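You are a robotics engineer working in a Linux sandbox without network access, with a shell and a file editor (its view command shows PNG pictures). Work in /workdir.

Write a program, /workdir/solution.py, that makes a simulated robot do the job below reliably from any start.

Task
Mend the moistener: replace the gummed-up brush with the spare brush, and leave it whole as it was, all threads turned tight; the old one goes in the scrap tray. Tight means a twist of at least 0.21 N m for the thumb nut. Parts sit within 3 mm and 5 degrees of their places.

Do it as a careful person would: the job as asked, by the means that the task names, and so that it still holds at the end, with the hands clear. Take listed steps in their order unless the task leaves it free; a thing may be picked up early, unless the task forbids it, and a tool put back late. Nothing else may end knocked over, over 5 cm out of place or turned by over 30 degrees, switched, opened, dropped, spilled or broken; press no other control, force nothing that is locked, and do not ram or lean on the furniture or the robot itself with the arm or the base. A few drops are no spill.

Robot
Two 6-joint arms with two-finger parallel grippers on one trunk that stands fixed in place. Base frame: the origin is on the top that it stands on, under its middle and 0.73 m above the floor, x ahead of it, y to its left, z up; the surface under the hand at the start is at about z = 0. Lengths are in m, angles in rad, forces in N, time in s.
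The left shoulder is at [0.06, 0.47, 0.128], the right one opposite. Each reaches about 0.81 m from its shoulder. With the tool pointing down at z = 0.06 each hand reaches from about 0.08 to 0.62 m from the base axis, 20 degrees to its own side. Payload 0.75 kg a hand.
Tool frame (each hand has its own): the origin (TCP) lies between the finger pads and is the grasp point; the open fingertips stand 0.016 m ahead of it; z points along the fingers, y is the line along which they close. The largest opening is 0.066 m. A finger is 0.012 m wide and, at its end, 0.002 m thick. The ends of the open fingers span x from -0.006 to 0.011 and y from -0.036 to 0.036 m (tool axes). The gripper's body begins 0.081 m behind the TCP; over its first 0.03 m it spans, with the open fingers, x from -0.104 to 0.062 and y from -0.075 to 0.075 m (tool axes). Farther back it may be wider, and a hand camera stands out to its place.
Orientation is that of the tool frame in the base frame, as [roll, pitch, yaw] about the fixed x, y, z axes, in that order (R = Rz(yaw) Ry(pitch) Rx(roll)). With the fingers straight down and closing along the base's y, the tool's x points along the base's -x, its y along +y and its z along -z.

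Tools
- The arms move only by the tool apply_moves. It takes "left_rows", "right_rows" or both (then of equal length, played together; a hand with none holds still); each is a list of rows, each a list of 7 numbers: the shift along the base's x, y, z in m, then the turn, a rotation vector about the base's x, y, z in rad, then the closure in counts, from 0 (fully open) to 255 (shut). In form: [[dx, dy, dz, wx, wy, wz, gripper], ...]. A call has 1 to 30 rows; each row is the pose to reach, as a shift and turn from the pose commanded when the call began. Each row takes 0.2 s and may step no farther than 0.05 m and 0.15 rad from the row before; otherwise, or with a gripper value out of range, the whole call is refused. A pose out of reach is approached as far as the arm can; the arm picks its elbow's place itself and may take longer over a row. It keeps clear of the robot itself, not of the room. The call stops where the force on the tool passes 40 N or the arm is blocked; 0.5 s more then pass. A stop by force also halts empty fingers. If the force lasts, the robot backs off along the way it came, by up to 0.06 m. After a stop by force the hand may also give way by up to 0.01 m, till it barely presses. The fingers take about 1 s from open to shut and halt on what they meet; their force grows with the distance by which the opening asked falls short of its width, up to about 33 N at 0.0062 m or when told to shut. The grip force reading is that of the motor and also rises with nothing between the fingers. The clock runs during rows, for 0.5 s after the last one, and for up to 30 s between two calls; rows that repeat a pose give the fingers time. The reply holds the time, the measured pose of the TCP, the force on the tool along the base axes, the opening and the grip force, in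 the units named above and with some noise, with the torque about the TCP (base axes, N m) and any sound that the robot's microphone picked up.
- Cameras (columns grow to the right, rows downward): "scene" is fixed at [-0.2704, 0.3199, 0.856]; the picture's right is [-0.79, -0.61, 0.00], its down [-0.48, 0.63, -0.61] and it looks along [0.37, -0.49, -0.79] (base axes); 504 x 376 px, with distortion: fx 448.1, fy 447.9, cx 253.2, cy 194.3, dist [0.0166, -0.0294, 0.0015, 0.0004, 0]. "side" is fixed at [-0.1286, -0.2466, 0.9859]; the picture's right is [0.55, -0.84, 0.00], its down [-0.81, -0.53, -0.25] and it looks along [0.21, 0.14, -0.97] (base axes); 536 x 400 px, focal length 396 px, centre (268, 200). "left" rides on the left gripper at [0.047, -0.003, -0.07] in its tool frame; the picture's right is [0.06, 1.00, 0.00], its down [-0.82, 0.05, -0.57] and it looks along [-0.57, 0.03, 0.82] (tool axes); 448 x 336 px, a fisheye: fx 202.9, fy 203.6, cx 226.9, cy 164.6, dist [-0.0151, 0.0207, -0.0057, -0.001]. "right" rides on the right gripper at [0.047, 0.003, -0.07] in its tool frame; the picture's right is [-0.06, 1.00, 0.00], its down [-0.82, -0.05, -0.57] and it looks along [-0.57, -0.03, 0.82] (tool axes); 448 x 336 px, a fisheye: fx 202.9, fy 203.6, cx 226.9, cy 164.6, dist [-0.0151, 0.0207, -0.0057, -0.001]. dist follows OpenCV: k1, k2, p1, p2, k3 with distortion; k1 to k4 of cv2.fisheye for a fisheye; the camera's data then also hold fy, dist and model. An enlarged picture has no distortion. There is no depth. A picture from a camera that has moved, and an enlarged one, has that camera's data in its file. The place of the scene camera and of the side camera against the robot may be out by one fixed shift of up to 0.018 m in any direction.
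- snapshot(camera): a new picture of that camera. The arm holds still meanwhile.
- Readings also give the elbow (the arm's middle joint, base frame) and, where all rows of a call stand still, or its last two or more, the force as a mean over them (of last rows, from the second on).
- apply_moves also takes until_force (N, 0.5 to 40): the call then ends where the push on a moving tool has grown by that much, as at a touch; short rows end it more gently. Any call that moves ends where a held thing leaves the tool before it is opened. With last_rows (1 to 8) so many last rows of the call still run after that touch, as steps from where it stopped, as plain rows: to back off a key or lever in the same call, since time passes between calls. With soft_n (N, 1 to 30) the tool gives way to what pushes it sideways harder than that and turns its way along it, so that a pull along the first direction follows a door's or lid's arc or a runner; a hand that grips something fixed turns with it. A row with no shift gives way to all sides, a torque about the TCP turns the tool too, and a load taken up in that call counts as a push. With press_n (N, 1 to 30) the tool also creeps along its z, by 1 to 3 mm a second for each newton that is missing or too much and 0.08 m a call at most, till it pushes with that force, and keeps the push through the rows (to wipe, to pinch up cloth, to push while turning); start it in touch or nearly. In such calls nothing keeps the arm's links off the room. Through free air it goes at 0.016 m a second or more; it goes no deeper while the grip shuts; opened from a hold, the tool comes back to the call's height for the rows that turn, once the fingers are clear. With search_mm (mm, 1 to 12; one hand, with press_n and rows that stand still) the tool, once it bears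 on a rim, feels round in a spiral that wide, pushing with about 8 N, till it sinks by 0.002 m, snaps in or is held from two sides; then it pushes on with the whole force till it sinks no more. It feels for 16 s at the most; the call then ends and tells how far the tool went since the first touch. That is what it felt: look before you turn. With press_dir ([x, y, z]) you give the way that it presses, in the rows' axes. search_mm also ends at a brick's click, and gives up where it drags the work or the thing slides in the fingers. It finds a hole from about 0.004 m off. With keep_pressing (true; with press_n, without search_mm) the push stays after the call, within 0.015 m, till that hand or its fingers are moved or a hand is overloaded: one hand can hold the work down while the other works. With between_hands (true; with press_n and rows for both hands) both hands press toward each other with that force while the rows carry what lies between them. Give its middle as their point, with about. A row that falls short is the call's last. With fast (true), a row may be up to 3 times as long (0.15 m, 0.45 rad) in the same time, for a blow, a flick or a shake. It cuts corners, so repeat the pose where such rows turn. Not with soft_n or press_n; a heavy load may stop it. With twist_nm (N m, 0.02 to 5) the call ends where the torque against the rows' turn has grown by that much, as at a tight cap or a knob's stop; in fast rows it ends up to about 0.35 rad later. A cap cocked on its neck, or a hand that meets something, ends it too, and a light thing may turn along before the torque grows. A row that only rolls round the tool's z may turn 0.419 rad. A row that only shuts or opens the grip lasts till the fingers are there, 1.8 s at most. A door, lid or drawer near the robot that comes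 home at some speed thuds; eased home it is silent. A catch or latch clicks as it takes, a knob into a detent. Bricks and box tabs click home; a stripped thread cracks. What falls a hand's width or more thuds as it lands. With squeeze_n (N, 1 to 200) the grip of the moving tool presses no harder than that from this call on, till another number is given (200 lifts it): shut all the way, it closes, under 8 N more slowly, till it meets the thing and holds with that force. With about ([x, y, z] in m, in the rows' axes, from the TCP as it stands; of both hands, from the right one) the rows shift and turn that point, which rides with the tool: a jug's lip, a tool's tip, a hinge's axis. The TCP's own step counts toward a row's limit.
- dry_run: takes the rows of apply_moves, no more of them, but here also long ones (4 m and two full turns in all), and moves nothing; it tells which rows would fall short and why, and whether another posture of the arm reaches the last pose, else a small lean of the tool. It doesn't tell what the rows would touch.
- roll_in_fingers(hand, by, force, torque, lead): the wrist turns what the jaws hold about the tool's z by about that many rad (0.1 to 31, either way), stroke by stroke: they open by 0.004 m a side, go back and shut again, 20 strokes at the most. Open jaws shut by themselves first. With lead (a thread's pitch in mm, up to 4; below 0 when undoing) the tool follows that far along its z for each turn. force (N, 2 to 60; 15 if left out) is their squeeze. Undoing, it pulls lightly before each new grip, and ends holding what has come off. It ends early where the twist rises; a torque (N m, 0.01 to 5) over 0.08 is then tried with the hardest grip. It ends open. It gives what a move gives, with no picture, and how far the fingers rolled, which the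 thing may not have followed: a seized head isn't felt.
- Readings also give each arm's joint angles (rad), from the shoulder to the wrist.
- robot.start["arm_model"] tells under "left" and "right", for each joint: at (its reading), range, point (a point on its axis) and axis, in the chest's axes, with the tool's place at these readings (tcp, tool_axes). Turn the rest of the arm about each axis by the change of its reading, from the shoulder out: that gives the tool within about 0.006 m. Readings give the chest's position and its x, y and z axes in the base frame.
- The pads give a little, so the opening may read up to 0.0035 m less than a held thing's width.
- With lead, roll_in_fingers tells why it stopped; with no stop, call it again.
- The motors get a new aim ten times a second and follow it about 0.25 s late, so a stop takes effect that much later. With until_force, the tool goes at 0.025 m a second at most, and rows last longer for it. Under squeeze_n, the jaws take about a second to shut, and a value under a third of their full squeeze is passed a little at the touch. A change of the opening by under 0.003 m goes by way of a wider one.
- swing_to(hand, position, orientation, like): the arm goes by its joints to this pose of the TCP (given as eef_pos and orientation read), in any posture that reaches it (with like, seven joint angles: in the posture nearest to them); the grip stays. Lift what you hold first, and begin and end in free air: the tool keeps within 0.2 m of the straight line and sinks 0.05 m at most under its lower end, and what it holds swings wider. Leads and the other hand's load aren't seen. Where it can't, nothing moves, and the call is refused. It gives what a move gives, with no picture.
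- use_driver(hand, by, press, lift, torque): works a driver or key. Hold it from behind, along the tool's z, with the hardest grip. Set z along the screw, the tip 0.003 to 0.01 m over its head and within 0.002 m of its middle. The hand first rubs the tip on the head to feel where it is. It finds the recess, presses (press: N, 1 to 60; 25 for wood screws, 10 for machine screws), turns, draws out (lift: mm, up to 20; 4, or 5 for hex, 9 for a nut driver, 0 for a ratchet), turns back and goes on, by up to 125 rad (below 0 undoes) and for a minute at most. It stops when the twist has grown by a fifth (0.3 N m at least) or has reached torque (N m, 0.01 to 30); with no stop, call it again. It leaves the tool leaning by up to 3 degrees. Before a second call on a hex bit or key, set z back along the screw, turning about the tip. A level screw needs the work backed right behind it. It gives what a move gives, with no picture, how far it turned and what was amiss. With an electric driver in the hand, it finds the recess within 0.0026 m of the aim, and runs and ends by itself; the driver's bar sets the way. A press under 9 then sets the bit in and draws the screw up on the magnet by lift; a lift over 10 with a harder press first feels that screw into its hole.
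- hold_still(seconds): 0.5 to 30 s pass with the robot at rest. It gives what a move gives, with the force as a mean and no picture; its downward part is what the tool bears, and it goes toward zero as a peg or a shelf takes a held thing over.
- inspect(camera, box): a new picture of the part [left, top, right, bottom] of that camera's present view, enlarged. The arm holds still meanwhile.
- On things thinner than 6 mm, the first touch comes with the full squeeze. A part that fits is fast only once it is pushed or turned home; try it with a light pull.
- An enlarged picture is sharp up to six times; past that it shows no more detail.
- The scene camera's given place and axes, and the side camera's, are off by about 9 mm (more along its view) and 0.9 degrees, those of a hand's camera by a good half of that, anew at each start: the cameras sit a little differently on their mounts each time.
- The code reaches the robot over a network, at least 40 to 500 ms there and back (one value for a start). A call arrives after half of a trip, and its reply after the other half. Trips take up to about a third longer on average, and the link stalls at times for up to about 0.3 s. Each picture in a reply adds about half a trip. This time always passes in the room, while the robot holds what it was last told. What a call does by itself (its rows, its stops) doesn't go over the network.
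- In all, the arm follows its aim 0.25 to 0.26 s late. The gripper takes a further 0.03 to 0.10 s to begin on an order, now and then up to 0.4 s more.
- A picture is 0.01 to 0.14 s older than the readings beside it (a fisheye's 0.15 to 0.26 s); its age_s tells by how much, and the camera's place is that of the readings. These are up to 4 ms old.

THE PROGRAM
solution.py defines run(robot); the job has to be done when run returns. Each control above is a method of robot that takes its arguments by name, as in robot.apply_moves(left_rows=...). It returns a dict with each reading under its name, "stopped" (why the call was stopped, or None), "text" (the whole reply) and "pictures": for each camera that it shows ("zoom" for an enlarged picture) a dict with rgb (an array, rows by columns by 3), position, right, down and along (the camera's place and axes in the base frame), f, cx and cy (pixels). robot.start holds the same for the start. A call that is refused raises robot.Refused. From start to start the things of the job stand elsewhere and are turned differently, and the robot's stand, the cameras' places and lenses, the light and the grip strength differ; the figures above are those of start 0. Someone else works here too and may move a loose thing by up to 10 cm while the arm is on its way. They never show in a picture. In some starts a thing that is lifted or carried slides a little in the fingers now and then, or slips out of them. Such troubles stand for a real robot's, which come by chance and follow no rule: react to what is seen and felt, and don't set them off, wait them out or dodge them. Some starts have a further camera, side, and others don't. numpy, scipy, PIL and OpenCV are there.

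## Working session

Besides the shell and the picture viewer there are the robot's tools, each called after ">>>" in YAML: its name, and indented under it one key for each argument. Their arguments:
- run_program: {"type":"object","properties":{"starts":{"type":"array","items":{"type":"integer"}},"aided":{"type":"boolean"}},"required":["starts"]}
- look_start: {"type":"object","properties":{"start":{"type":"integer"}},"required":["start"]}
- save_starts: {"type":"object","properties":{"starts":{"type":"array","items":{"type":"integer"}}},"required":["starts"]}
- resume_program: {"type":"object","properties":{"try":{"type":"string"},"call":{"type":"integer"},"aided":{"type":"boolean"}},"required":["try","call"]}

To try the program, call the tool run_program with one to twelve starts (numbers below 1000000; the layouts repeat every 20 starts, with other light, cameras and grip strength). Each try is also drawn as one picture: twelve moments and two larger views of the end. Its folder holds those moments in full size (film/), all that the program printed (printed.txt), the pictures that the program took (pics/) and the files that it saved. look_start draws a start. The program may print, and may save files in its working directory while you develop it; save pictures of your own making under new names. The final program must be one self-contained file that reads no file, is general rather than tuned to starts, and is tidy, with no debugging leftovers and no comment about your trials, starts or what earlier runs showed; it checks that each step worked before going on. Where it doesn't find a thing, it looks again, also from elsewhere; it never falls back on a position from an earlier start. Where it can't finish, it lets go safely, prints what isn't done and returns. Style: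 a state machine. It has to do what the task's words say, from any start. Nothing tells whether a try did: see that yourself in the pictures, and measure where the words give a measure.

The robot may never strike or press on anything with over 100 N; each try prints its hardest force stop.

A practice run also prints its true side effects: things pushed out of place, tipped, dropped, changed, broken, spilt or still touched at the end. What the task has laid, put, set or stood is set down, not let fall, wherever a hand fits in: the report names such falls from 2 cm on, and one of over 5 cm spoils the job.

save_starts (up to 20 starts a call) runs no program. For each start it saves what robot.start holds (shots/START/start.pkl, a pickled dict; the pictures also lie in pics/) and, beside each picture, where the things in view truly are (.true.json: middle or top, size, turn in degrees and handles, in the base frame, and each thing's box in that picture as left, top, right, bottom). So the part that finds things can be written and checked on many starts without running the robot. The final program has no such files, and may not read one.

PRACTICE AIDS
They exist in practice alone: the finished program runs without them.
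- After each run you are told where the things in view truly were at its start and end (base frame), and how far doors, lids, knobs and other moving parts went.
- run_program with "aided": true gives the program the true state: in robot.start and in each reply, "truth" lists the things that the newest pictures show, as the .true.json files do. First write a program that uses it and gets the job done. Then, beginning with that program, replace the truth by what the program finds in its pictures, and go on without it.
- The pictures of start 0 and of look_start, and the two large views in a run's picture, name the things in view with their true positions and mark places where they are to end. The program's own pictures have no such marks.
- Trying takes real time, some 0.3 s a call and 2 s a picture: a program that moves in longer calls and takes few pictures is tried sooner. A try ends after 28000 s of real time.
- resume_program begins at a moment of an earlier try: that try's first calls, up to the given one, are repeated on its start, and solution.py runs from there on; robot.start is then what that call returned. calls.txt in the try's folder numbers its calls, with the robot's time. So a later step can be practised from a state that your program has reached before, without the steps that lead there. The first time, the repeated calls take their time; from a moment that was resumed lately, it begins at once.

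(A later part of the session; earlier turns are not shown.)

```bash
cd /workdir && cat src/arm.py src/devlog.py
```

```text
# ---------------------------------------------------------------- one arm

class Setback(Exception):
    """A step did not work and may be tried again."""


class Dropped(Exception):
    """What a hand held has left it."""


class Arm:
    """An arm that is steered by where its hand truly is: the readings plus joint offsets learnt from its camera."""
    SAG = np.array([0.0, -0.014, -0.011, 0.0, -0.001, 0.0])        # command minus reading, friction aside
    PLAY = np.array([0.002, 0.019, 0.006, 0.002, 0.002, 0.002])    # how far a moving joint trails its command
    STICK = np.array([0.005, 0.030, 0.016, 0.007, 0.010, 0.008])   # the most that a resting joint does

    def __init__(self, robot, name):
        start = robot.start
        self.robot, self.name, self.side = robot, name, 1 if name == 'left' else -1
        self.chain = Chain(start['arm_model'][name], frame(start['chest position'], np.array(start['chest axes']).T))
        self.joints = self.chain.at.copy()
        self.offset = np.zeros(6)
        self.trail = np.zeros(6)
        self.command = self.joints + self.SAG
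        self.closure = 0
        self.least_width = 0.0                                     # under this, the hand has lost its load
        self.read(start)
        self.mount = inv(self.chain.forward(self.joints)) @ View(start['pictures'][name]).pose

    def read(self, reply):
        name = self.name
        turn = Rotation.from_euler('xyz', reply[name + '_orientation']).as_matrix()
        guess = np.array(reply[name + '_joint angles'])[Chain.JOINTS]
        joints, found = self.chain.inverse(frame(reply[name + '_eef_pos'], turn), guess)
        self.joints = joints if found and np.abs(joints - guess).max() < 0.02 else guess
        self.width = reply[name + '_gripper_width']
        self.force = np.array(reply.get(name + '_mean force', reply[name + '_force']))

    @property
    def pose(self):
        return self.chain.forward(self.joints + self.offset)

    @property
    def camera(self):
        return self.pose @ self.mount

    def correct(self, camera):
        """Learn the joint offsets from the camera's true pose."""
        pose = camera @ inv(self.mount)
        for _ in range(4):
            now, J = self.chain.forward(self.joints + self.offset, True)
            J, error = J * np.array([1, 1, 1, 0.1, 0.1, 0.1])[:, None], difference(pose, now) * [1, 1, 1, 0.1, 0.1, 0.1]
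            self.offset = self.offset + np.linalg.solve(J.T @ J + 2e-5 * np.eye(6), J.T @ error)

    def solve(self, pose, near=None):
        """Readings at which the hand truly has the pose, and whether it can be reached."""
        joints, found = self.chain.inverse(pose, (self.joints if near is None else near) + self.offset)
        return joints - self.offset, found

    def posture(self, pose):
        """Readings at which the hand has the pose, with the wrist rolled either way; None if there are none."""
        for roll in (self.joints[5], 0.0, -2.0, 2.0):
            joints, found = self.solve(pose, np.r_[self.joints[:5], roll])
            if found:
                return joints
        return None

    def play(self, rows, push=False, sliding=None, **options):
        """Send rows and keep track of the commanded pose. With push, a joint that lags is taken to press on something."""
        reply = self.robot.apply_moves(**{self.name + '_rows': [[*map(float, row), self.closure] for row in rows]}, **options)
        joints, command, origin = self.joints, self.command, self.chain.forward(self.command)
        for row in rows:
            command = self.chain.inverse(moved(origin, np.asarray(row)), command)[0]
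        self.read(reply)
        self.trail = self.trail + (command - self.command) - (self.joints - joints)
        self.command = command
        if sliding is not None:
            self.trail = np.where((self.joints - joints) * np.sign(sliding) > 0.0015, sliding, self.trail)
        if reply['stopped']:
            self.trail = np.zeros(6)
            self.command = self.joints + self.SAG
        elif not push:
            self.trail = np.clip(self.trail, -self.PLAY, self.PLAY)
            self.command = self.joints + self.SAG + np.clip(command - self.joints - self.SAG, -self.STICK, self.STICK)
        if self.least_width and (self.width < self.least_width or 'left the tool' in (reply['stopped'] or '')):
            self.least_width = 0.0
            raise Dropped()
        return reply

    def follow(self, poses, **options):
        """Play one row for each pose, leading each joint by what its friction will take."""
        origin = self.chain.forward(self.command)
        rows, joints, trail = [], self.joints, self.trail
        for pose in poses:
            goal = self.solve(pose, joints)[0]
            trail = np.clip(trail + (goal - joints) * self.PLAY / 0.002, -self.PLAY, self.PLAY)
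            joints = goal
            rows.append(difference(self.chain.forward(self.command + goal - self.joints + trail - self.trail), origin))
        return self.play(self.within_limits(rows), sliding=trail, **options)

    def roll(self, angle, rise=0.0, stride=0.4, **options):
        """Turn the wrist about the tool's own axis, counterclockwise seen from above, after a shift upward."""
        axis = -self.chain.forward(self.command)[:3, 2]
        count = int(np.ceil(abs(angle) / stride))
        rows = [np.r_[0, 0, rise, axis * angle * k / count] for k in range(0 if rise else 1, count + 1)]
        return self.play(rows + rows[-1:], **options)

    @staticmethod
    def within_limits(rows):
        limited, last = [], np.zeros(6)
        for row in rows:
            step = row - last
            parts = int(np.ceil(max(np.linalg.norm(step[:3]) / 0.045, np.linalg.norm(step[3:]) / 0.14, 1e-9)))
            limited += [last + step * (k + 1) / parts for k in range(parts)]
            last = row
        return limited

    def line(self, goal, stride=0.025, **options):
        """Go straight to a pose, by stride metres a row."""
        start = self.pose
        step = difference(goal, start)
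        count = int(np.ceil(max(np.linalg.norm(step[:3]) / stride, np.linalg.norm(step[3:]) / 0.11, 1e-9)))
        return self.trace([moved(start, step * (k + 1) / count) for k in range(count)], **options)

    def route(self, goal, stride=0.03):
        """Poses along the straight way to a goal, with the wrist turning as its joints allow."""
        start, joints = self.pose, self.posture(goal)
        if joints is None:
            raise Setback(f'a place is out of reach of the {self.name} hand')
        shift, turn = goal[:3, 3] - start[:3, 3], joints - self.joints
        count = int(np.ceil(max(np.linalg.norm(shift) / stride, np.abs(turn).sum() / 0.2, np.abs(turn).max() / 0.11, 1e-9)))
        return [frame(start[:3, 3] + share * shift, self.chain.forward(self.joints + self.offset + share * turn)[:3, :3])
                for share in np.arange(count + 1) / count]

    def trace(self, poses, **options):
        for first in range(0, len(poses), 14):
            reply = self.follow(poses[first:first + 14], **options)
            if reply['stopped']:
                break
        return reply

    def miss(self, goal, point=PAD):
        """How far a point of the hand is from its goal, sideways and in height, and how far the hand is turned."""
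        error = apply(goal, point) - apply(self.pose, point)
        return np.linalg.norm(error[:2]), abs(error[2]), np.linalg.norm(difference(goal, self.pose)[3:])

    def settle(self, goal, within=(0.0006, 0.0015, 0.01), point=PAD, tries=8):
        for _ in range(tries):
            if (np.array(self.miss(goal, point)) < within).all():
                return True
            self.line(goal, 0.012)
        return bool((np.array(self.miss(goal, point)) < within).all())

    def feel(self, goal, way=(0, 0, -1), step=0.004):
        """Go on to a goal along a way, step by step, until something resists; returns the distance left."""
        way = np.asarray(way, float)
        distance = lambda: (apply(goal, PAD) - apply(self.pose, PAD)) @ way
        left = aim = distance()
        while left > 0.001 and left - aim < 0.011:
            aim = max(min(aim, left) - step, 0.0) if aim > 0 else aim - min(left, step)
            stopped = self.follow([frame(-aim * way) @ goal], push=True)['stopped']
            before, left, push = left, distance(), -self.force @ way
            trace('feel', left * 1000, aim * 1000, (apply(self.pose, PAD) - apply(goal, PAD) + left * way) * 1000, self.force, stopped or '')  # DEV
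            if stopped or push > 16 or (push > 10 and before - left < 0.3 * step):
                self.follow([self.pose], push=True)
                break
        return left

    def grip(self, width, **options):
        self.closure = int(np.clip(round(255 * (1 - width / OPENING)), 0, 255))
        self.play([np.zeros(6)], push=True, **options)
        return self.width

    def snapshot(self):
        return View(self.robot.snapshot(camera=self.name)['pictures'][self.name], self.camera)

    def zoom(self, whole, points, widest=0.8):
        """An enlarged part of the whole picture, round points given in the camera's axes."""
        points = np.asarray(points)
        flat = np.clip(points[:, :2] / np.maximum(points[:, 2:], 1e-3), -widest, widest)
        low, high = flat.min(0), flat.max(0)
        half = np.maximum(0.58 * (high - low), 0.1)
        ends = np.c_[[(low + high) / 2 - half, (low + high) / 2 + half], [1, 1]]
        box = np.clip(whole.project(ends), 0, [whole.width - 1, whole.height - 1]).round().astype(int)
        return View(self.robot.inspect(camera=self.name, box=box.ravel().tolist())['pictures']['zoom'], self.camera, whole)

    def fingers(self):
        return finger_pair(self.width, FINGER_MASK, 'hidden'), inv(self.mount)

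    def calibrate(self):
        """Find where the camera sits on its mount, from the open fingertips; returns whether they were seen."""
        given, whole = inv(self.mount), self.snapshot()
        views = [whole, self.zoom(whole, apply(given, [[x, y, TIP] for x in (-0.02, 0.02) for y in (-0.055, 0.055)]))]
        fits = [refine([whole], FINGERTIPS, pose, [], [0.008] * 3 + [0.004] * 3, (8, 5, 3), given)
                for depth in np.linspace(-0.036, 0.036, 13) for pose in seek(whole, FINGERTIPS, frame([0, 0, depth]) @ given, 0.02, [0.0], 1, PAD)]
        pose, agreement = refine(views, FINGERTIPS, max(fits, key=lambda fit: fit[1])[0], [], [0.008] * 3 + [0.003] * 3, (4, 3, 2), given)
        trace('calibrate', self.name, agreement, difference(pose, given) * 1000)  # DEV
        if agreement > GOOD_FIT:
            self.mount = inv(pose)
        return agreement > GOOD_FIT

import pickle, time, os
np.set_printoptions(precision=4, suppress=True, linewidth=220)
DEV = dict(f=None, t0=time.time(), robot=None)
INJECT = {}
class Logged:
    def __init__(s, robot):
        s._r = robot; s.start = robot.start; s.Refused = robot.Refused; s.n = 0
        s._f = open('log.pkl', 'wb'); s.note('start', {}, robot.start); s.truth = {}
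    def note(s, name, k, r):
        r = dict(r)
        if s.n and r.get('pictures'):
            r['pictures'] = {c: {a: b for a, b in p.items() if a != 'rgb'} for c, p in r['pictures'].items()}
        pickle.dump((name, k, r), s._f); s._f.flush()
    def __getattr__(s, name):
        def call(**k):
            r = getattr(s._r, name)(**k); s.n += 1; s.note(name, k, r)
            if name == 'snapshot': s.truth = {t['name']: t for t in r.get('truth') or []}
            return r
        return call
def fmt(x):
    if isinstance(x, np.ndarray): return str(x.round(1 if np.abs(x).max() > 1 else 3))
    if isinstance(x, float): return '%.3g' % x
    return str(x)
def trace(*a):
    if DEV['f'] is None: DEV['f'] = open('trace.txt', 'w')
    print(DEV['robot'].n if DEV['robot'] else '', ' '.join(fmt(x) for x in a), file=DEV['f'], flush=True)
def record(job, arm, things, views, solids, prior, pose, scene, doubt, span, agreement):
    t = job.robot.truth.get(things[0].name)
    if t and span == -1: trace('     truth', t.get('centre'), t.get('yaw'), t.get('tilt'))
    pack = lambda solids: [(s.corners.astype(np.float32), s.material, s.trust) for s in solids]
    with open('meas.pkl', 'ab') as f:
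        pickle.dump(dict(n=job.robot.n, state=DEV.get('state'), arm=arm.name, camera=arm.camera, things=[t.name for t in things], held=things[0].host is arm, nviews=len(views),
                         solids=pack(solids), prior=prior, pose=pose, scene=[(pack(s), p) for s, p in scene], doubt=doubt, span=span, agreement=agreement), f)
def freeze(x, memo):
    if isinstance(x, Logged): return ('@robot',)
    if isinstance(x, Hold): return ('@hold', list(x))
    if isinstance(x, Counter): return ('@counter', [(freeze(k, memo), v) for k, v in x.items()])
    if type(x).__name__ in globals() and hasattr(x, '__dict__') and isinstance(globals()[type(x).__name__], type) and type(x).__module__ == Logged.__module__:
        if id(x) in memo: return ('@ref', id(x))
        memo.add(id(x))
        return ('@obj', type(x).__name__, id(x), {k: freeze(v, memo) for k, v in x.__dict__.items() if k not in ('log', 'sights', 'holds')})
    if isinstance(x, dict): return {k: freeze(v, memo) for k, v in x.items() if k != 'pictures'}
    if isinstance(x, list): return [freeze(v, memo) for v in x]
    if isinstance(x, tuple): return ('@tuple', [freeze(v, memo) for v in x])
    return x
def thaw(x, robot, memo):
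    if isinstance(x, tuple):
        if x[0] == '@robot': return robot
        if x[0] == '@hold': return Hold(*x[1])
        if x[0] == '@counter': return Counter({thaw(k, robot, memo): v for k, v in x[1]})
        if x[0] == '@ref': return memo[x[1]]
        if x[0] == '@tuple': return tuple(thaw(v, robot, memo) for v in x[1])
        o = memo[x[2]] = object.__new__(globals()[x[1]])
        o.__dict__.update({k: thaw(v, robot, memo) for k, v in x[3].items()}); return o
    if isinstance(x, dict): return {k: thaw(v, robot, memo) for k, v in x.items()}
    if isinstance(x, list): return [thaw(v, robot, memo) for v in x]
    return x
def checkpoint(job, state):
    if state == 'plan': return
    DEV['state'] = state
    name = state + ('_' + job.subject.name.split()[-1 if job.subject.name[:2] not in ('sp', 'gu') else 0] if job.subject else '')
    pickle.dump((job.robot.n, state, freeze(job, set())), open('cp_%04d_%s.pkl' % (job.robot.n, name), 'wb'))
    trace('==', name, 'real %d' % (time.time() - DEV['t0']), 'cpu %d' % time.process_time())
def restore(path, robot):
    n, state, things = pickle.load(open(path, 'rb'))
    job, fresh = thaw(things, robot, {}), Bench()
    for a, b in zip(job.bench.things, fresh.things): a.holds, a.levels, a.rests = b.holds, b.levels, b.rests
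    job.sights = [None]
    return n, state, job
def dev_run(robot):
    robot = DEV['robot'] = Logged(robot)
    if RESUME:
        robot.n, state, job = restore(RESUME, robot)
        robot.start = dict(robot.start, pictures={'scene': None, 'side': None})
    else:
        job, state = Job(robot), 'survey'
    dev_hook(job)
    job.run(state)
    print('calls', robot.n, 'real %d' % (time.time() - DEV['t0']), {(k[0], k[1].name if k[1] else ''): v for k, v in job.visits.items() if v > 1})
def dev_hook(job): pass
RESUME = None
```

```bash
cd /workdir && sed -n 1,330p src/job.py
```

```text
# ---------------------------------------------------------------- looking and moving

class Worker:
    """Both arms and the cameras, with the skills of looking, reaching, taking and laying down."""
    LOOKOUTS = [(0.22, 0.08), (0.22, 0.25), (0.24, 0.42)]      # for the left hand; mirrored for the right one

    def __init__(self, robot):
        self.robot, self.bench = robot, Bench()
        self.arms = [Arm(robot, 'left'), Arm(robot, 'right')]
        self.resting = []
        self.uses = Counter()                                  # of each thing, arm and hold

    def held(self):
        return next((thing for thing in self.bench.parts if thing.host in self.arms), None)

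    def shape(self, things, origin):
        return [solid for thing in things for solid in placed(thing.solids, inv(origin) @ thing.pose)]

    def measure(self, arm, things, guess, doubt, span=0.0, slides=(0.0,), detail=0.0):
        """The motion that takes some things from where they are thought to be to where the arm's camera sees them, or
        None. doubt is given in the frame guess, which rides with them; detail is a radius round it to enlarge."""
        solids, prior, whole = self.shape(things, guess), inv(arm.camera) @ guess, arm.snapshot()
        scene = [arm.fingers()] + self.bench.scene(arm.camera, things)
        starts = [backed(prior, -slide) for slide in slides] + (seek(whole, solids, prior, span, (-0.06, 0, 0.06)) if span else [])
        rough = [refine([whole], solids, start, scene, doubt, (8, 6, 4, 3) if span else (5, 3)) for start in starts]
        best = max(rough, key=lambda fit: fit[1])[0]
        parts = [corners(solids)] + ([detail * np.vstack([np.eye(3), -np.eye(3)])] if detail else [])
        views = [whole] + [arm.zoom(whole, apply(best, points)) for points in parts]
        tries = [(best, best)] if span else [(fit[0], start) for fit, start in zip(rough, starts)]
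        pose, agreement = max((refine(views, solids, pose, scene, doubt, (4, 3, 2), start) for pose, start in tries),
                              key=lambda fit: fit[1] - 10 * np.linalg.norm(fit[0][:3, 3] - prior[:3, 3]))
        trace('saw', things[0].name, agreement, (inv(prior) @ pose)[:3, 3] * 1000, rotvec(inv(prior) @ pose) * 1000)  # DEV
        record(self, arm, things, views, solids, prior, pose, scene, doubt, span, agreement)  # DEV
        return arm.camera @ pose @ inv(guess) if agreement > GOOD_FIT else None

    def sight_moistener(self, arm, point, doubt=0.01, span=0.0, detail=0.0):
        """Set the arm's idea of where its hand is by the moistener, which is fixed to the bench; returns whether seen."""
        tub = self.bench.tub
        change = self.measure(arm, self.bench.group(tub), frame(point, tub.pose[:3, :3]),
                              [doubt] * 3 + [0.1 if span else 3 * doubt] * 3, span, detail=detail)
        if change is not None:
            arm.correct(inv(change) @ arm.camera)
        return change is not None

    def sight(self, arm, thing, span=0.0):
        """Look at a thing that no hand holds, together with what it sits in. If it is not there, it is lost."""
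        root, middle = thing.root, apply(thing.pose, thing.middle)
        if root is self.bench.tub:
            if not self.sight_moistener(arm, middle, span=span):
                raise Setback('the moistener does not look as it should')
            return
        leeway = 0.02 if tilt(root.pose) < 0.1 else 0.05
        change = self.measure(arm, self.bench.group(root), frame(middle), [0.01] * 3 + [leeway, leeway, 0.1], span)
        if change is None:
            root.lose()
            raise Setback(f'the {root.name} is not where it was')
        root.put(change @ root.pose)

    def sight_held(self, thing):
        """See how a thing sits in the fingers now."""
        arm = thing.host
        change = self.measure(arm, [thing], backed(arm.pose @ frame(PAD), 0.006), [0.002, 0.001, 0.003, 0.012, 0.03, 0.015],
                              slides=(0.0, 0.004, 0.008))
        if change is not None:
            thing.put(change @ thing.pose, arm)

    def strain(self, arm, hand):
        """How ill a pose suits an arm: near the end of a joint's range, near the pole, or far over on the other side."""
        joints = arm.posture(hand)
        if joints is None:
            return np.inf
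        room = np.minimum(joints - arm.chain.range[:, 0], arm.chain.range[:, 1] - joints)
        pole = np.linalg.norm(apply(hand, PALM)[:, :2], axis=1).min()
        return (np.maximum([0.1, 0.1, 0.65, 1.4, 0.15, 0.5] - room, 0) @ [5, 5, 4, 2, 3, 2] + 3 * max(0.6 - joints[4], 0)
                + 0.02 * abs(joints[5]) + 30 * max(0.075 - pole, 0) + 2 * max(-arm.side * hand[1, 3] - 0.1, 0))

    def heights(self, arm, hands):
        """How high the hand must be at each of some poses for it and its load to pass over everything."""
        load = [thing for thing in self.bench.parts if thing.host is arm]
        points = np.vstack([hand_cloud(arm.width)] + [apply(thing.place, thing.cloud) for thing in load])
        relief = ndimage.maximum_filter(self.bench.relief(load), 5)
        points, hands = apply_all(np.array(hands), points), np.array(hands)
        return hands[:, 2, 3] + (self.bench.at(relief, points) - points[..., 2]).max(0) + (0.018 if load else 0.035)

    def fly(self, arm, goal):
        """Go to a pose, no higher than it takes to pass over everything on the way."""
        route = arm.route(goal)
        heights = ndimage.maximum_filter1d(self.heights(arm, route), 5)
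        route = [raised(hand, max(height - hand[2, 3], 0)) for hand, height in zip(route, heights)]
        stopped = route[0][2, 3] > arm.pose[2, 3] + 0.008 and arm.line(route[0], 0.015)['stopped']
        stopped = stopped or arm.trace(route[1:])['stopped']
        if stopped or (arm.miss(goal)[1] > 0.008 and arm.line(goal, 0.015)['stopped']):
            raise Setback(f'the {arm.name} hand met something on its way')
        if np.linalg.norm(arm.miss(goal)[:2]) > 0.03:
            raise Setback(f'the {arm.name} hand fell short of its goal')

    def rest(self, arm):
        if arm not in self.resting:
            self.fly(arm, hand_pose([0.24, arm.side * 0.36, 0.22], -arm.side * 0.6))
            self.resting.append(arm)

    def cross(self, arm, goal):
        """Send one hand to a pose, with the other one out of its way."""
        self.resting = [other for other in self.resting if other is not arm]
        for other in self.arms:
            if other is not arm:
                self.rest(other)
        self.fly(arm, goal)

    def usable_arms(self):
        return [self.held().host] if self.held() else self.arms

    def hover(self, point, height, heading=0.0, arms=None):
        """Bring a hand about a height over a point, facing along or against heading if that suits; returns its arm."""
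        options = []
        for arm in arms or self.usable_arms():
            toward = np.array([0.22, arm.side * 0.15]) - point[:2]
            choices = [(turn, shift) for turn in np.arange(8) * np.pi / 4 for shift in (0.0, 0.05, 0.1)]
            hands = [hand_pose([*(point[:2] + shift * unit(toward)), point[2] + height], heading + turn) for turn, shift in choices]
            for (turn, shift), hand, least in zip(choices, hands, self.heights(arm, hands)):
                rise = max(least - hand[2, 3], 0)
                options.append((0.4 * abs(np.sin(turn)) + 8 * shift + 5 * rise + self.strain(arm, raised(hand, rise)), arm, raised(hand, rise)))
        _, arm, hand = min(options, key=lambda option: option[0])
        self.cross(arm, hand)
        if not self.held():
            arm.grip(OPENING)
        return arm

    def lookouts(self, arm):
        """Sights of the arm's half of the bench."""
        for x, y in self.LOOKOUTS:
            self.cross(arm, hand_pose([x, arm.side * y, 0.2], -arm.side * np.pi / 2))
            yield arm.snapshot(), [arm.fingers()]

    def fixed_sights(self):
        for camera in ('scene', 'side'):
            if camera in self.robot.start['pictures']:
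                yield View(self.robot.snapshot(camera=camera)['pictures'][camera]), []

    def sights_for(self, thing):
        """Sights in which to seek a thing: from over where it last was, by the fixed cameras, then from all round."""
        for heading in (0.0, np.pi / 2) if thing.last_seen is not None else ():
            arm = self.hover(np.r_[thing.last_seen[:2], 0.0], 0.19, heading)
            yield arm.snapshot(), [arm.fingers()]
        for arm in () if self.held() else self.arms:
            self.rest(arm)
        yield from self.fixed_sights()
        for arm in self.usable_arms():
            yield from self.lookouts(arm)

    def candidates(self, thing, solids, sight, allowed, looseness=0.03):
        """Poses at which a sight seems to show a thing, each with its merit and its looseness, the best first."""
        view, fingers = sight
        scene = fingers + self.bench.scene(view.pose)
        ways = [(thing.rests[:1], (0.0,), looseness)]
        if thing in self.bench.parts:
            ways = [(thing.rests, (0.0, 0.04), looseness), (ASKEW, (0.0, 0.02, 0.04), 0.16)]
        found = [(pose, merit - 0.6 * loose, loose) for tips, levels, loose in ways
                 for pose, merit in hunt(view, solids, thing.mark, thing.turns(tips), levels, loose, scene, allowed)]
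        return sorted(found, key=lambda item: -item[1])

    def opening(self, thing, pose, hold):
        """The opening that leaves the fingers most room on their way to a hold on a thing at a pose; None if there is none."""
        lowest, options = thing.lowest(pose), []
        for spare in (0.007, 0.01, 0.014, 0.018):
            width = min(hold.width + spare, OPENING)
            points = np.vstack([apply(backed(pose @ hold.pose, back), hand_cloud(width)) for back in (0.0, 0.02, 0.05)])
            room = self.bench.clearance(points, thing, lowest if lowest < 0.012 else 0.0)
            options.append((min(room, spare / 2) + 0.1 * spare, room, width))
        _, room, width = max(options)
        return width if room > 0.0005 else None

    def upright_first(self, hold, places):
        """Those of some places, each a pose and a cost, at which a hold keeps the hand steep, at a cost for its lean."""
        leans = [np.pi - tilt(pose @ hold.pose) for pose, _ in places]
        return sorted(((pose, cost + 0.5 * (lean + lean ** 2)) for (pose, cost), lean in zip(places, leans) if lean < 1.0),
                      key=lambda place: place[1])

    def easiest(self, arm, thing, hold, places, bound=np.inf):
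        """Of some places, the one at which an arm has a hold most easily, and the cost; None if it passes bound."""
        best = None
        for pose, cost in self.upright_first(hold, places):
            if cost < bound and self.opening(thing, pose, hold):
                hand = pose @ hold.pose
                cost += self.strain(arm, hand)
                cost += self.strain(arm, raised(hand, 0.08)) if cost < bound else 0.0
                if cost < bound:
                    best, bound = pose, cost
        return best, bound

    def choose(self, thing, places):
        """The arm, the hold and the place with which a thing is moved most easily."""
        if thing.host in self.arms:
            arm = thing.host
            hold = Hold(inv(thing.place), arm.width, 0.0)
            place = self.easiest(arm, thing, hold, places)[0]
            if place is None:
                self.let_down(thing)
                raise Setback(f'the {thing.name} cannot be laid down as it is held')
            return arm, hold, place
        starts, best, bound = [(thing.pose @ twin, 0.0) for twin in thing.twins], None, np.inf
        for index, hold in enumerate(thing.holds):
            ends = self.upright_first(hold, places)
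            for arm in self.arms if ends else ():
                cost = hold.cost + 0.4 * max(self.uses[thing.name, arm.name, index] - 1, 0)
                start, start_cost = self.easiest(arm, thing, hold, starts, bound - cost - ends[0][1])
                if start is not None:
                    place, place_cost = self.easiest(arm, thing, hold, places, bound - cost - start_cost)
                    if place is not None:
                        best, bound = (arm, index, start, place), cost + start_cost + place_cost
        if best is None:
            raise Setback(f'no hand can move the {thing.name} from where it lies')
        arm, index, start, place = best
        trace('chose', thing.name, arm.name, index, bound, place[:3, 3], heading_of(place), tilt(place))  # DEV
        thing.put(start, thing.host)
        self.uses[thing.name, arm.name, index] += 1
        return arm, thing.holds[index], place

    def take(self, arm, thing, hold):
        """Grasp a thing, unless it is held already, and lift it clear."""
        if thing.host is arm:
            return
        hand = lambda back: backed(thing.pose @ hold.pose, back)
        self.cross(arm, hand(0.075))
        arm.grip(self.opening(thing, thing.pose, hold))
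        self.sight(arm, thing, 0.025)
        arm.line(hand(0.04), 0.012)
        self.sight(arm, thing)
        arm.settle(hand(0.036), (0.001, 0.004, 0.015), tries=4)
        if arm.feel(hand(0.0), hand(0.0)[:3, 2]) > 0.003 or abs(arm.grip(0.0, squeeze_n=200) - hold.width) > 0.004:
            arm.grip(self.opening(thing, thing.pose, hold) or hold.width + 0.007)
            arm.line(hand(0.05), 0.012)
            if thing.root is not self.bench.tub:
                thing.root.lose()
            raise Setback(f'the fingers missed the {thing.name}')
        pad = frame(PAD)
        miss = inv(arm.pose @ pad) @ hand(0.0) @ pad
        thing.host, thing.place = arm, pad @ frame(miss[:3, 3] * [1, 0, 1], rot(rotvec(miss) * [0, 1, 0])) @ inv(hold.pose @ pad)
        arm.least_width = 0.7 * hold.width
        trace('took', thing.name, arm.width, miss[:3, 3] * 1000, rotvec(miss) * 1000)  # DEV
        if not self.lift(thing):
            self.let_go(thing)
            thing.lose()
            raise Setback(f'the {thing.name} does not come free')

    def lift(self, thing):
        """Draw a held thing straight up until it is clear of everything; returns whether it came."""
        arm = thing.host
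        start = arm.pose
        if arm.feel(raised(start, 0.012), (0, 0, 1), 0.006) > 0.006:
            return False
        height = max(self.heights(arm, [start])[0] - start[2, 3], 0.025)
        for level in sorted({0.025, height}):
            arm.line(raised(start, level), 0.008)
        self.sight_held(thing)
        return True

    def let_go(self, thing):
        arm, pose = thing.host, thing.pose
        width = self.opening(thing, pose, Hold(inv(thing.place), arm.width, 0.0)) or min(arm.width + 0.007, OPENING)
        thing.put(pose)
        arm.least_width = 0.0
        arm.grip(width)
        arm.line(backed(arm.pose, 0.045), 0.012)

    def let_down(self, thing):
        """Lower a held thing on whatever lies below it, and leave it there."""
        thing.host.feel(raised(thing.host.pose, -thing.lowest(thing.pose) - 0.02))
        self.let_go(thing)
        thing.lose()

    def set_down(self, thing, place):
        arm = thing.host
        self.cross(arm, raised(place, 0.022) @ inv(thing.place))
        self.sight_held(thing)
        left = arm.feel(raised(place, -0.02) @ inv(thing.place)) - 0.02
        trace('set down', left * 1000)  # DEV
        self.let_go(thing)
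        if left > 0.012:
            thing.lose()


# ---------------------------------------------------------------- the job

class Job(Worker):
    """The state machine. Each state is a method that returns the name of the next one."""
    STROKE = np.radians(300)
    NUDGES = 0.0012 * np.array([[0, 0], [0, 0], [1, 0], [-1, 0], [0, 1], [0, -1], [1.5, 1.5], [-1.5, -1.5], [1.5, -1.5], [-1.5, 1.5]])
    TRIES = 8

    def __init__(self, robot):
        super().__init__(robot)
        self.subject, self.gummed, self.sights, self.tight = None, None, [], False
        self.visits = Counter()

    def run(self, state='survey'):
        while state:
            checkpoint(self, state)  # DEV
            try:
                state = getattr(self, state)()
            except Dropped:
                print(f'The {self.held().name} slipped from the fingers.')
                self.held().lose()
                state = 'plan'
            except (Setback, self.robot.Refused) as reason:
                print(f'Setback in {state}: {reason}.')
                state = 'plan'

    def left_to_do(self):
        bench = self.bench
        steps = [(bench.old.host is bench.tray, 'the gummed-up brush is not in the scrap tray'),
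                 (bench.spare.host is bench.tub, 'the spare brush is not in the moistener'),
                 (bench.plate.host is bench.tub, 'the keeper plate is not on'), (self.tight, 'the thumb nut is not tight')]
        return [words for done, words in steps if not done]

    def next_step(self):
        bench, held = self.bench, self.held()
        tub, nut, plate, old, spare = bench.tub, bench.nut, bench.plate, bench.old, bench.spare
        if not self.sights:
            return 'survey', None
        if tub.pose is not None and old.seat is None:
            return 'sweep', None
        for thing in [tub, bench.tray] + bench.parts:
            if thing.pose is None:
                return 'search', thing.root
        if held:
            return 'scrap' if held is old else 'park', held
        for thing in (nut, spare, plate):
            if bench.in_the_way(thing):
```

```bash
cd /workdir && sed -n 330,610p src/job.py
```

```text
            if bench.in_the_way(thing):
                return 'park', thing
        if old.host is not bench.tray or spare.host is not tub:
            if nut.host is tub:
                return 'undo_nut', nut
            if plate.host is tub:
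                return 'park', plate
            return ('seat', spare) if old.host is bench.tray else ('scrap', old)
        for thing in (plate, nut):
            if thing.host is not tub:
                return 'seat', thing
        return ('finish', None) if self.tight else ('tighten', nut)

    def plan(self):
        """Choose the next step from how things stand, unless it has been tried too often."""
        step = state, self.subject = self.next_step()
        self.visits[step] += 1
        return state if self.visits[step] <= self.TRIES else 'finish'

    def survey(self):
        for arm in self.arms:
            self.rest(arm)
            arm.grip(OPENING)
            if not arm.calibrate() and not any(arm.calibrate() for _ in self.lookouts(arm)):
                raise Setback(f'the {arm.name} camera does not show the fingertips')
            self.rest(arm)
        self.sights = list(self.fixed_sights())
        self.bench.chart(self.sights)
        return 'plan'

    def search(self):
        bench, thing, tried = self.bench, self.subject, []
        solids = thing.solids + [solid for other in bench.group(thing)[1:] for solid in placed(other.solids, other.place)]
        reachable = lambda place: -0.05 < place[0] < 0.55 and abs(place[1]) < 0.62
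        for sight in self.sights_for(thing):
            for rough, merit, _ in self.candidates(thing, solids, sight, reachable)[:4]:
                middle = apply(rough, thing.middle)
                trace('candidate', thing.name, merit, middle, heading_of(rough), tilt(rough))  # DEV
                if merit > 0.2 and all(np.linalg.norm(middle - other) > 0.05 for other in tried):
                    tried.append(middle)
                    if self.confirm(thing, solids, rough):
                        return 'plan'
        if thing is bench.stand and thing.last_seen is not None:
            bench.spare.put(None)
        raise Setback(f'the {thing.name} is not to be seen')

    def confirm(self, thing, solids, rough):
        """Look closely where a thing seems to be, and take it as found if it is there."""
        bench, middle = self.bench, apply(rough, thing.middle)
        arm = self.hover(middle, 0.11, heading_of(rough))
        whole, fingers = arm.snapshot(), [arm.fingers()]
        near = lambda place: np.linalg.norm(place[:2] - middle[:2]) < 0.12
        looseness = 0.08 if thing is bench.tub else 0.03
        found = self.candidates(thing, solids, (whole, fingers), near, looseness)[:4]
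        if not found:
            return False
        views = [whole, arm.zoom(whole, apply(inv(arm.camera) @ found[0][0], 1.2 * corners(solids) - 0.2 * thing.middle))]
        if thing in bench.parts:
            found += self.candidates(thing, solids, (views[1], fingers), near)[:4]
        scene, fits = fingers + bench.scene(arm.camera), []
        for pose, merit, loose in found:
            pose, agreement = refine(views, solids, inv(arm.camera) @ pose, scene, [0.01] * 3 + [loose, loose, 0.1], (4, 3, 2),
                                     pivot=thing.middle)
            fits.append((agreement + 0.5 * (merit - 0.6 * loose), agreement, arm.camera @ pose))
        _, agreement, pose = max(fits, key=lambda fit: fit[0])
        trace('confirm', thing.name, agreement, apply(pose, thing.middle), heading_of(pose), tilt(pose), [(round(f[0], 2), round(tilt(f[2]), 2)) for f in fits])  # DEV
        record(self, arm, [thing], views, solids, inv(arm.camera) @ rough, inv(arm.camera) @ pose, scene, None, -1, agreement)  # DEV
        if agreement < GOOD_FIT:
            return False
        thing.put(pose)
        if thing is bench.tub:
            self.anchor(arm, heading_of(rough), views[1])
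        elif thing in bench.parts:
            bench.sort_in(thing)
        elif thing.last_seen is None:
            self.sights.append((whole, fingers))
        if thing.last_seen is None:
            bench.chart(self.sights)
        return True

    def anchor(self, arm, heading, view):
        """Level the moistener's pose, by which the arms are set from now on, and tell its darkest brush."""
        bench, seen = self.bench, self.bench.tub.pose
        tops = apply_all(np.array([inv(arm.camera) @ brush.pose for brush in bench.brushes]),
                         np.linspace([0, -0.025, 0.069], [0, 0.025, 0.069], 15))
        self.gummed = bench.brushes[np.median(view.sample(view.log, view.project(tops)).mean(-1), 0).argmin()]
        self.gummed.solids = GUMMED_BRUSH
        level = frame(rotation=yawed(heading))
        bench.tub.put(frame([*(arm.pose[:3, 3] + apply(level, -apply(inv(seen), arm.pose[:3, 3])))[:2], 0.0]) @ level)
        arm.correct(bench.tub.pose @ inv(seen) @ arm.camera)

    def sweep(self):
        """Set both arms by the moistener, and map the bench from their cameras."""
        bench, sights = self.bench, []
        middle = apply(bench.tub.pose, bench.tub.middle)
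        for arm in sorted(self.arms, key=lambda arm: arm in self.resting):
            self.hover(middle, 0.11, heading_of(bench.tub.pose), [arm])
            self.sight(arm, bench.tub, 0.035)
            sights += [(arm.snapshot(), [arm.fingers()]), *self.lookouts(arm)]
        bench.old.put(self.gummed.pose, bench.tub)
        bench.old.seat = bench.spare.seat = self.gummed.place
        self.gummed.put(None)
        self.sights = sights
        bench.chart(sights)
        return 'plan'

    def park(self):
        """Lay a part on the bare bench: upright and facing as on its seat if the hand can, else on its side."""
        thing, places = self.subject, []
        for rest, rest_cost in zip(thing.rests[:2], (0.0, 4.0)):
            for yaw in circle(8):
                turn = self.bench.tub.pose[:3, :3] @ yaw @ rest
                places += [(pose, cost + rest_cost + 0.15 * abs(heading_of(yaw))) for pose, cost in self.bench.spots(thing, turn)]
        arm, hold, place = self.choose(thing, places)
        self.take(arm, thing, hold)
        self.set_down(thing, place)
        if tilt(place) > 0.1 and thing.pose is not None:
            thing.lose()
        return 'plan'

    def scrap(self):
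        old, tray = self.bench.old, self.bench.tray
        places = [(tray.pose @ old.resting(yaw @ rest, (0, 0, FLOOR_Z)), 0.2 * abs(yaw[1, 0]) + 0.3 * tilt(rest))
                  for rest in old.rests + [rest.T for rest in old.rests[1:]] for yaw in circle(4)]
        arm, hold, place = self.choose(old, places)
        place = inv(tray.pose) @ place
        self.take(arm, old, hold)
        self.cross(arm, raised(tray.pose @ place, 0.055) @ inv(old.place))
        self.sight(arm, tray, 0.025)
        self.set_down(old, tray.pose @ place)
        if old.pose is not None:
            self.bench.sort_in(old)
        return 'plan'

    def seat(self):
        """Fetch a part and fit it into the moistener, having first looked at its seat with the empty hand."""
        thing, tub = self.subject, self.bench.tub
        arm, hold, place = self.choose(thing, [(tub.pose @ thing.seat @ twin, 0.0) for twin in thing.twins])
        self.cross(arm, raised(place, 0.055) @ hold.pose)
        arm.grip(OPENING)
        if not self.sight_moistener(arm, place[:3, 3], span=0.025):
            raise Setback('the moistener does not look as it should')
        self.take(arm, thing, hold)
        self.cross(arm, raised(place, thing.levels[0]) @ inv(thing.place))
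        if not any(self.insert(thing, frame([*nudge, 0]) @ place) for nudge in self.NUDGES):
            raise Setback(f'the {thing.name} does not go in')
        self.let_go(thing)
        thing.put(place)
        self.review(arm, thing)
        return 'plan'

    def insert(self, thing, place):
        """Lower a held part on its seat, looking again on the way. If it catches, draw it back and return False."""
        arm = thing.host
        hand = lambda level: raised(place, level) @ inv(thing.place)
        for level in thing.levels:
            if arm.feel(hand(level)) > 0.004:
                break
            self.sight_moistener(arm, place[:3, 3], 0.003, detail=0.015 if thing is self.bench.nut else 0.0)
            self.sight_held(thing)
            arm.settle(hand(level - 0.002), (0.0007, 0.003, 0.012), thing.place[:3, 3], 4)
        else:
            arm.feel(hand(-0.008))
        self.sight_held(thing)
        trace('inserted', difference(thing.pose, place) * 1000)  # DEV
        if thing.pose[2, 3] < place[2, 3] + 0.0065:
            return True
        arm.line(raised(arm.pose, 0.012), 0.004)
        arm.line(hand(thing.levels[0] + 0.004), 0.008)
        return False

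    def review(self, arm, thing):
        """See whether a part that has been let go sits on its seat."""
        middle = apply(thing.pose, thing.middle)
        self.sight_moistener(arm, middle, 0.003)
        change = self.measure(arm, [thing], frame(middle), [0.003] * 3 + [0.03] * 3)
        if change is None:
            return thing.lose()
        thing.put(change @ thing.pose)
        self.bench.sort_in(thing)

    def stroke_start(self, arm, height, sense):
        """The pose over the stud from which the wrist can roll a whole stroke; sense is 1 to undo and -1 to tighten."""
        hand = frame(apply(self.bench.tub.pose, [0, STUD_Y, height]), pointing_down(0.0))
        joints = arm.posture(hand)
        if joints is None:
            raise Setback(f'the stud is out of reach of the {arm.name} hand')
        return hand @ frame(rotation=yawed(sense * self.STROKE / 2 - joints[5]))

    def come_to_nut(self, sense):
        """Bring the hand that suits best over the thumb nut, ready for a stroke; returns its arm."""
        top = apply(self.bench.nut.pose, [0, 0, 0.02])
        arm = min(self.arms, key=lambda arm: self.strain(arm, hand_pose(top, 0.0)) - arm.side * top[1])
        self.cross(arm, self.stroke_start(arm, 0.13, sense))
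        arm.grip(0.045)
        self.sight(arm, self.bench.nut, 0.025)
        arm.line(self.stroke_start(arm, 0.105, sense), 0.012)
        self.sight_moistener(arm, top, 0.005, detail=0.02)
        return arm

    def stroke(self, arm, sense, squeeze, **options):
        """Take the nut anew, turn it by a stroke and note how far it has gone; returns whether the stroke was stopped."""
        nut = self.bench.nut
        if arm.width < 0.035:
            arm.grip(0.04)
            arm.roll(arm.joints[5] - sense * self.STROKE / 2)
        arm.settle(self.stroke_start(arm, nut.place[2, 3] + 0.032, sense), (0.001, 0.0015, 0.015), tries=4)
        width, before = arm.grip(0.0, squeeze_n=squeeze), arm.joints[5]
        if abs(width - NUT_HOLDS[0].width) > 0.0035:
            self.leave_nut(arm)
            nut.lose()
            raise Setback('the fingers missed the thumb nut')
        stopped = arm.roll(sense * self.STROKE, push=True, **options)['stopped']
        nut.place[2, 3] = np.clip(nut.place[2, 3] + LEAD * (before - arm.joints[5]) / (2 * np.pi), NUT_Z, NUT_Z + THREAD)
        trace('stroke', before - arm.joints[5], width, nut.place[2, 3] * 1000, stopped or '')  # DEV
        return bool(stopped)

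    def leave_nut(self, arm):
        arm.grip(0.045)
        arm.line(raised(arm.pose, 0.035), 0.012)

    def undo_nut(self):
        nut, tub = self.bench.nut, self.bench.tub
        self.tight = False
        arm = self.come_to_nut(1)
        for _ in range(14):
            if self.stroke(arm, 1, 200):
                break
            if nut.place[2, 3] >= NUT_Z + THREAD:
                place = nut.place
                nut.host, nut.place = arm, frame([0, 0, arm.pose[2, 3] - place[2, 3]], pointing_down(0.0))
                arm.least_width = 0.7 * arm.width
                if self.lift(nut):
                    return 'plan'
                nut.host, nut.place, arm.least_width = tub, place, 0.0
        self.leave_nut(arm)
        raise Setback('the thumb nut does not come off')

    def tighten(self):
        """Run the nut down with a light grip until it bears, then twist it home with the hardest one."""
        nut = self.bench.nut
        arm = self.come_to_nut(-1)
        bears = any(self.stroke(arm, -1, 10, rise=-0.002, twist_nm=0.12) for _ in range(11))
        twisted = False
        if bears and nut.place[2, 3] < NUT_Z + 0.003:
            arm.grip(0.04)
            arm.roll(arm.joints[5] + 0.5)
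            arm.settle(frame(apply(nut.pose, [0, 0, 0.031]), arm.pose[:3, :3]), (0.001, 0.0015, 0.015), tries=3)
            arm.grip(0.0, squeeze_n=200)
            reply = arm.roll(-0.8, stride=0.03, push=True, twist_nm=0.32)
            twisted = 'torque' in (reply['stopped'] or '')
            trace('twist', reply['stopped'], reply[arm.name + '_moment'], arm.width)  # DEV
        self.leave_nut(arm)
        change = self.measure(arm, [nut], frame(apply(nut.pose, nut.middle)), [0.001, 0.001, 0.004] + [0.01] * 3, slides=(0.0, 0.006))
        if change is not None:
            nut.place[2, 3] = np.clip((change @ nut.pose)[2, 3], NUT_Z, NUT_Z + THREAD)
        self.tight = twisted and nut.place[2, 3] < NUT_Z + 0.004
        if not self.tight and (not bears or self.visits['tighten', nut] % 3 == 0):
            return 'undo_nut'
        return 'plan'

    def finish(self):
        """Leave nothing in the hands, take them out of the way and tell what is not done."""
        steps = [lambda: self.let_down(self.held())] if self.held() else []
        for step in steps + [lambda arm=arm: self.rest(arm) for arm in self.arms]:
            try:
                step()
            except (Setback, Dropped, self.robot.Refused) as reason:
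                print(f'Setback in finish: {reason}.')
        print('Not done: ' + '; '.join(self.left_to_do()) + '.' if self.left_to_do() else 'The moistener is mended.')


def run(robot):
    return dev_run(robot)  # DEV
    Job(robot).run()
```

```bash
cd /workdir && cat t1.py; echo ------; cat cal.py; echo -----; cat replay.py; echo ----; cat mont.py; cat dev.py
```

```text
from cal import *
import dev
res=[]
for s in range(20):
    st=pickle.load(open(f'shots/{s}/start.pkl','rb'))
    class R: start=st
    for name in('left','right'):
        arm=Arm(R,name); v=View(st['pictures'][name]); arm.snapshot=lambda:v; arm.zoom=lambda *a:v
        dev.trace=lambda *a:res.append('%2d %s %.2f %s'%(s,name[0],a[2],a[3][:3].round(0)))
        arm.calibrate()
for k in range(0,40,4): print(' | '.join(res[k:k+4]))
J=Job(R); b=J.bench; b.tub.put(frame([0.24,0,0]))
for t,h in((b.plate,PLATE_HOLDS[0]),(b.plate,PLATE_HOLDS[4]),(b.plate,PLATE_HOLDS[1])):
    print(J.opening(t,t.pose,h),[round(1000*b.clearance(apply(t.pose@h.pose,hand_cloud(w)),t),1) for w in(0.0186,0.0216,0.0256)])
b.plate.put(None); t=b.brushes[1]
for h in BRUSH_HOLDS[:4]: print(J.opening(t,t.pose,h),[round(1000*b.clearance(apply(t.pose@h.pose,hand_cloud(w)),t),1) for w in(0.0192,0.0222,0.0262)])
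------
from dev import *
load_src('geom','vision','fit','models','find','world','arm','job')
from dev import *
import dev
from replay import overlay
def trace(*a): print(*a)
dev.trace=trace
def pictures(run):
    L=readlog(run)
    files=sorted((f for f in glob.glob(run+'/pics/*.png') if not os.path.basename(f).startswith('000')),key=lambda f:int(os.path.basename(f).split('_')[0]))
    idx=[i for i,(nm,k,r) in enumerate(L) if nm in('snapshot','inspect')]
    assert len(idx)==len(files),(len(idx),len(files))
    return L,dict(zip(idx,files))
class Fake:
    def __init__(s,run,n):
        s.L,s.files=pictures(run); s.n=n; s.start=s.L[0][2]
    def __getattr__(s,name):
        def call(**k):
            s.n+=1; nm,kk,r=s.L[s.n]; assert nm==name,(nm,name,s.n)
            for c in r['pictures']: r['pictures'][c]['rgb']=np.array(Image.open(s.files[s.n]).convert('RGB'))
            return r
        return call
if __name__=='__main__':
    ims=[]
    for run in sys.argv[1:]:
        R=Fake(run,0)
        snaps=[i for i,(nm,k,r) in enumerate(R.L) if nm=='inspect'][:3]
        for i in snaps:
            name=R.L[i][1]['camera']; arm=Arm(R,name); arm.read([r for _,_,r in R.L[:i] if name+"_orientation" in r][-1]); R.n=i-2
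            dev.GOOD_FIT=0; given=inv(arm.mount); arm.calibrate(); R.n=i-2
            w=arm.snapshot(); z=View(R.inspect()['pictures']['zoom'],arm.camera,w)
            ims.append(overlay(z,FINGERTIPS,inv(arm.mount),S=1.15))
    save(tile(ims,3))
-----
from dev import *
import re
class Fake:
    def __init__(s, run, n):
        s.L=readlog(run); s.n=n; s.run=run; s.start=s.L[0][2]
        files=sorted(f for f in glob.glob(run+'/pics/*.png') if not os.path.basename(f).startswith('000'))
        idx=[i for i,(nm,k,r) in enumerate(s.L) if nm in('snapshot','inspect')]
        assert len(idx)==len(files),(len(idx),len(files))
        s.files=dict(zip(idx,files))
    def __getattr__(s,name):
        def call(**k):
            s.n+=1; nm,kk,r=s.L[s.n]; assert nm==name,(nm,name,s.n)
            if s.n in s.files:
                for c in r['pictures']: r['pictures'][c]['rgb']=np.array(Image.open(s.files[s.n]).convert('RGB'))
            return r
        return call
def overlay(view,solids,pose,others=(),S=1.5,color=(0,255,0),im=None):
    import dev
    if im is None: im=cv2.resize((255*(view.rgb/255.)**0.6).astype(np.uint8),None,fx=S,fy=S,interpolation=cv2.INTER_CUBIC)
    o=dev.Outline(view,solids,pose,others,spacing=3)
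    if len(o.points):
        for p in o.place(pose)[0]: cv2.circle(im,(int((p[0]+.5)*S*8),int((p[1]+.5)*S*8)),7,color,-1,cv2.LINE_AA,3)
    return im
----
import sys
from PIL import Image, ImageDraw
def mont(files,out,cols=3,scale=1.0):
    ims=[Image.open(f).convert('RGB') for f in files]
    w=max(i.width for i in ims); h=max(i.height for i in ims)
    w=int(w*scale);h=int(h*scale)
    rows=(len(ims)+cols-1)//cols
    W=Image.new('RGB',(w*cols,h*rows))
    for k,(i,f) in enumerate(zip(ims,files)):
        i=i.resize((int(i.width*scale),int(i.height*scale)),Image.LANCZOS)
        ImageDraw.Draw(i).text((3,3),'/'.join(f.split('/')[-3:]).replace('/pics','')[-40:],fill=(255,255,0))
        W.paste(i,((k%cols)*w,(k//cols)*h))
    W.save(out)
if __name__=='__main__':
    mont(sys.argv[4:],sys.argv[1],int(sys.argv[2]),float(sys.argv[3]))
import json,pickle,glob,os,sys,time
from PIL import Image
def load_src(*names):
    code=''.join(open(f'/workdir/src/{n}.py').read() for n in names)
    open('/tmp/_dev_src.py','w').write(code)
    exec(compile(code,'/tmp/_dev_src.py','exec'),globals())
def pic(path):
    d=json.load(open(path[:-4]+'.json')); d['rgb']=np.array(Image.open(path).convert('RGB')); return d
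def readlog(run):
    out=[]
    with open(run+'/log.pkl','rb') as f:
        while True:
            try: out.append(pickle.load(f))
            except EOFError: return out
def save(img,path='/workdir/pics/m.png'):
    Image.fromarray(img).save(path)
def tile(ims,cols):
    h=max(i.shape[0] for i in ims); w=max(i.shape[1] for i in ims); rows=(len(ims)+cols-1)//cols
    W=np.zeros((h*rows,w*cols,3),np.uint8)
    for k,i in enumerate(ims): W[k//cols*h:k//cols*h+i.shape[0],k%cols*w:k%cols*w+i.shape[1]]=i
    return W
def grid(rgb,S=2,step=20,gamma=0.7):
    im=cv2.resize((255*(rgb/255.)**gamma).astype(np.uint8),None,fx=S,fy=S,interpolation=cv2.INTER_CUBIC)
    for x in range(0,rgb.shape[1],step):
        cv2.putText(im,str(x),(int((x+.5)*S)+2,10),0,0.35,(0,255,0))
        for y in range(0,rgb.shape[0],step): cv2.circle(im,(int((x+.5)*S),int((y+.5)*S)),1,(0,255,0),-1)
    for y in range(0,rgb.shape[0],step): cv2.putText(im,str(y),(0,int((y+.5)*S)),0,0.35,(0,255,0))
    return im
import numpy as np, cv2
np.set_printoptions(precision=4,suppress=True,linewidth=200)
```

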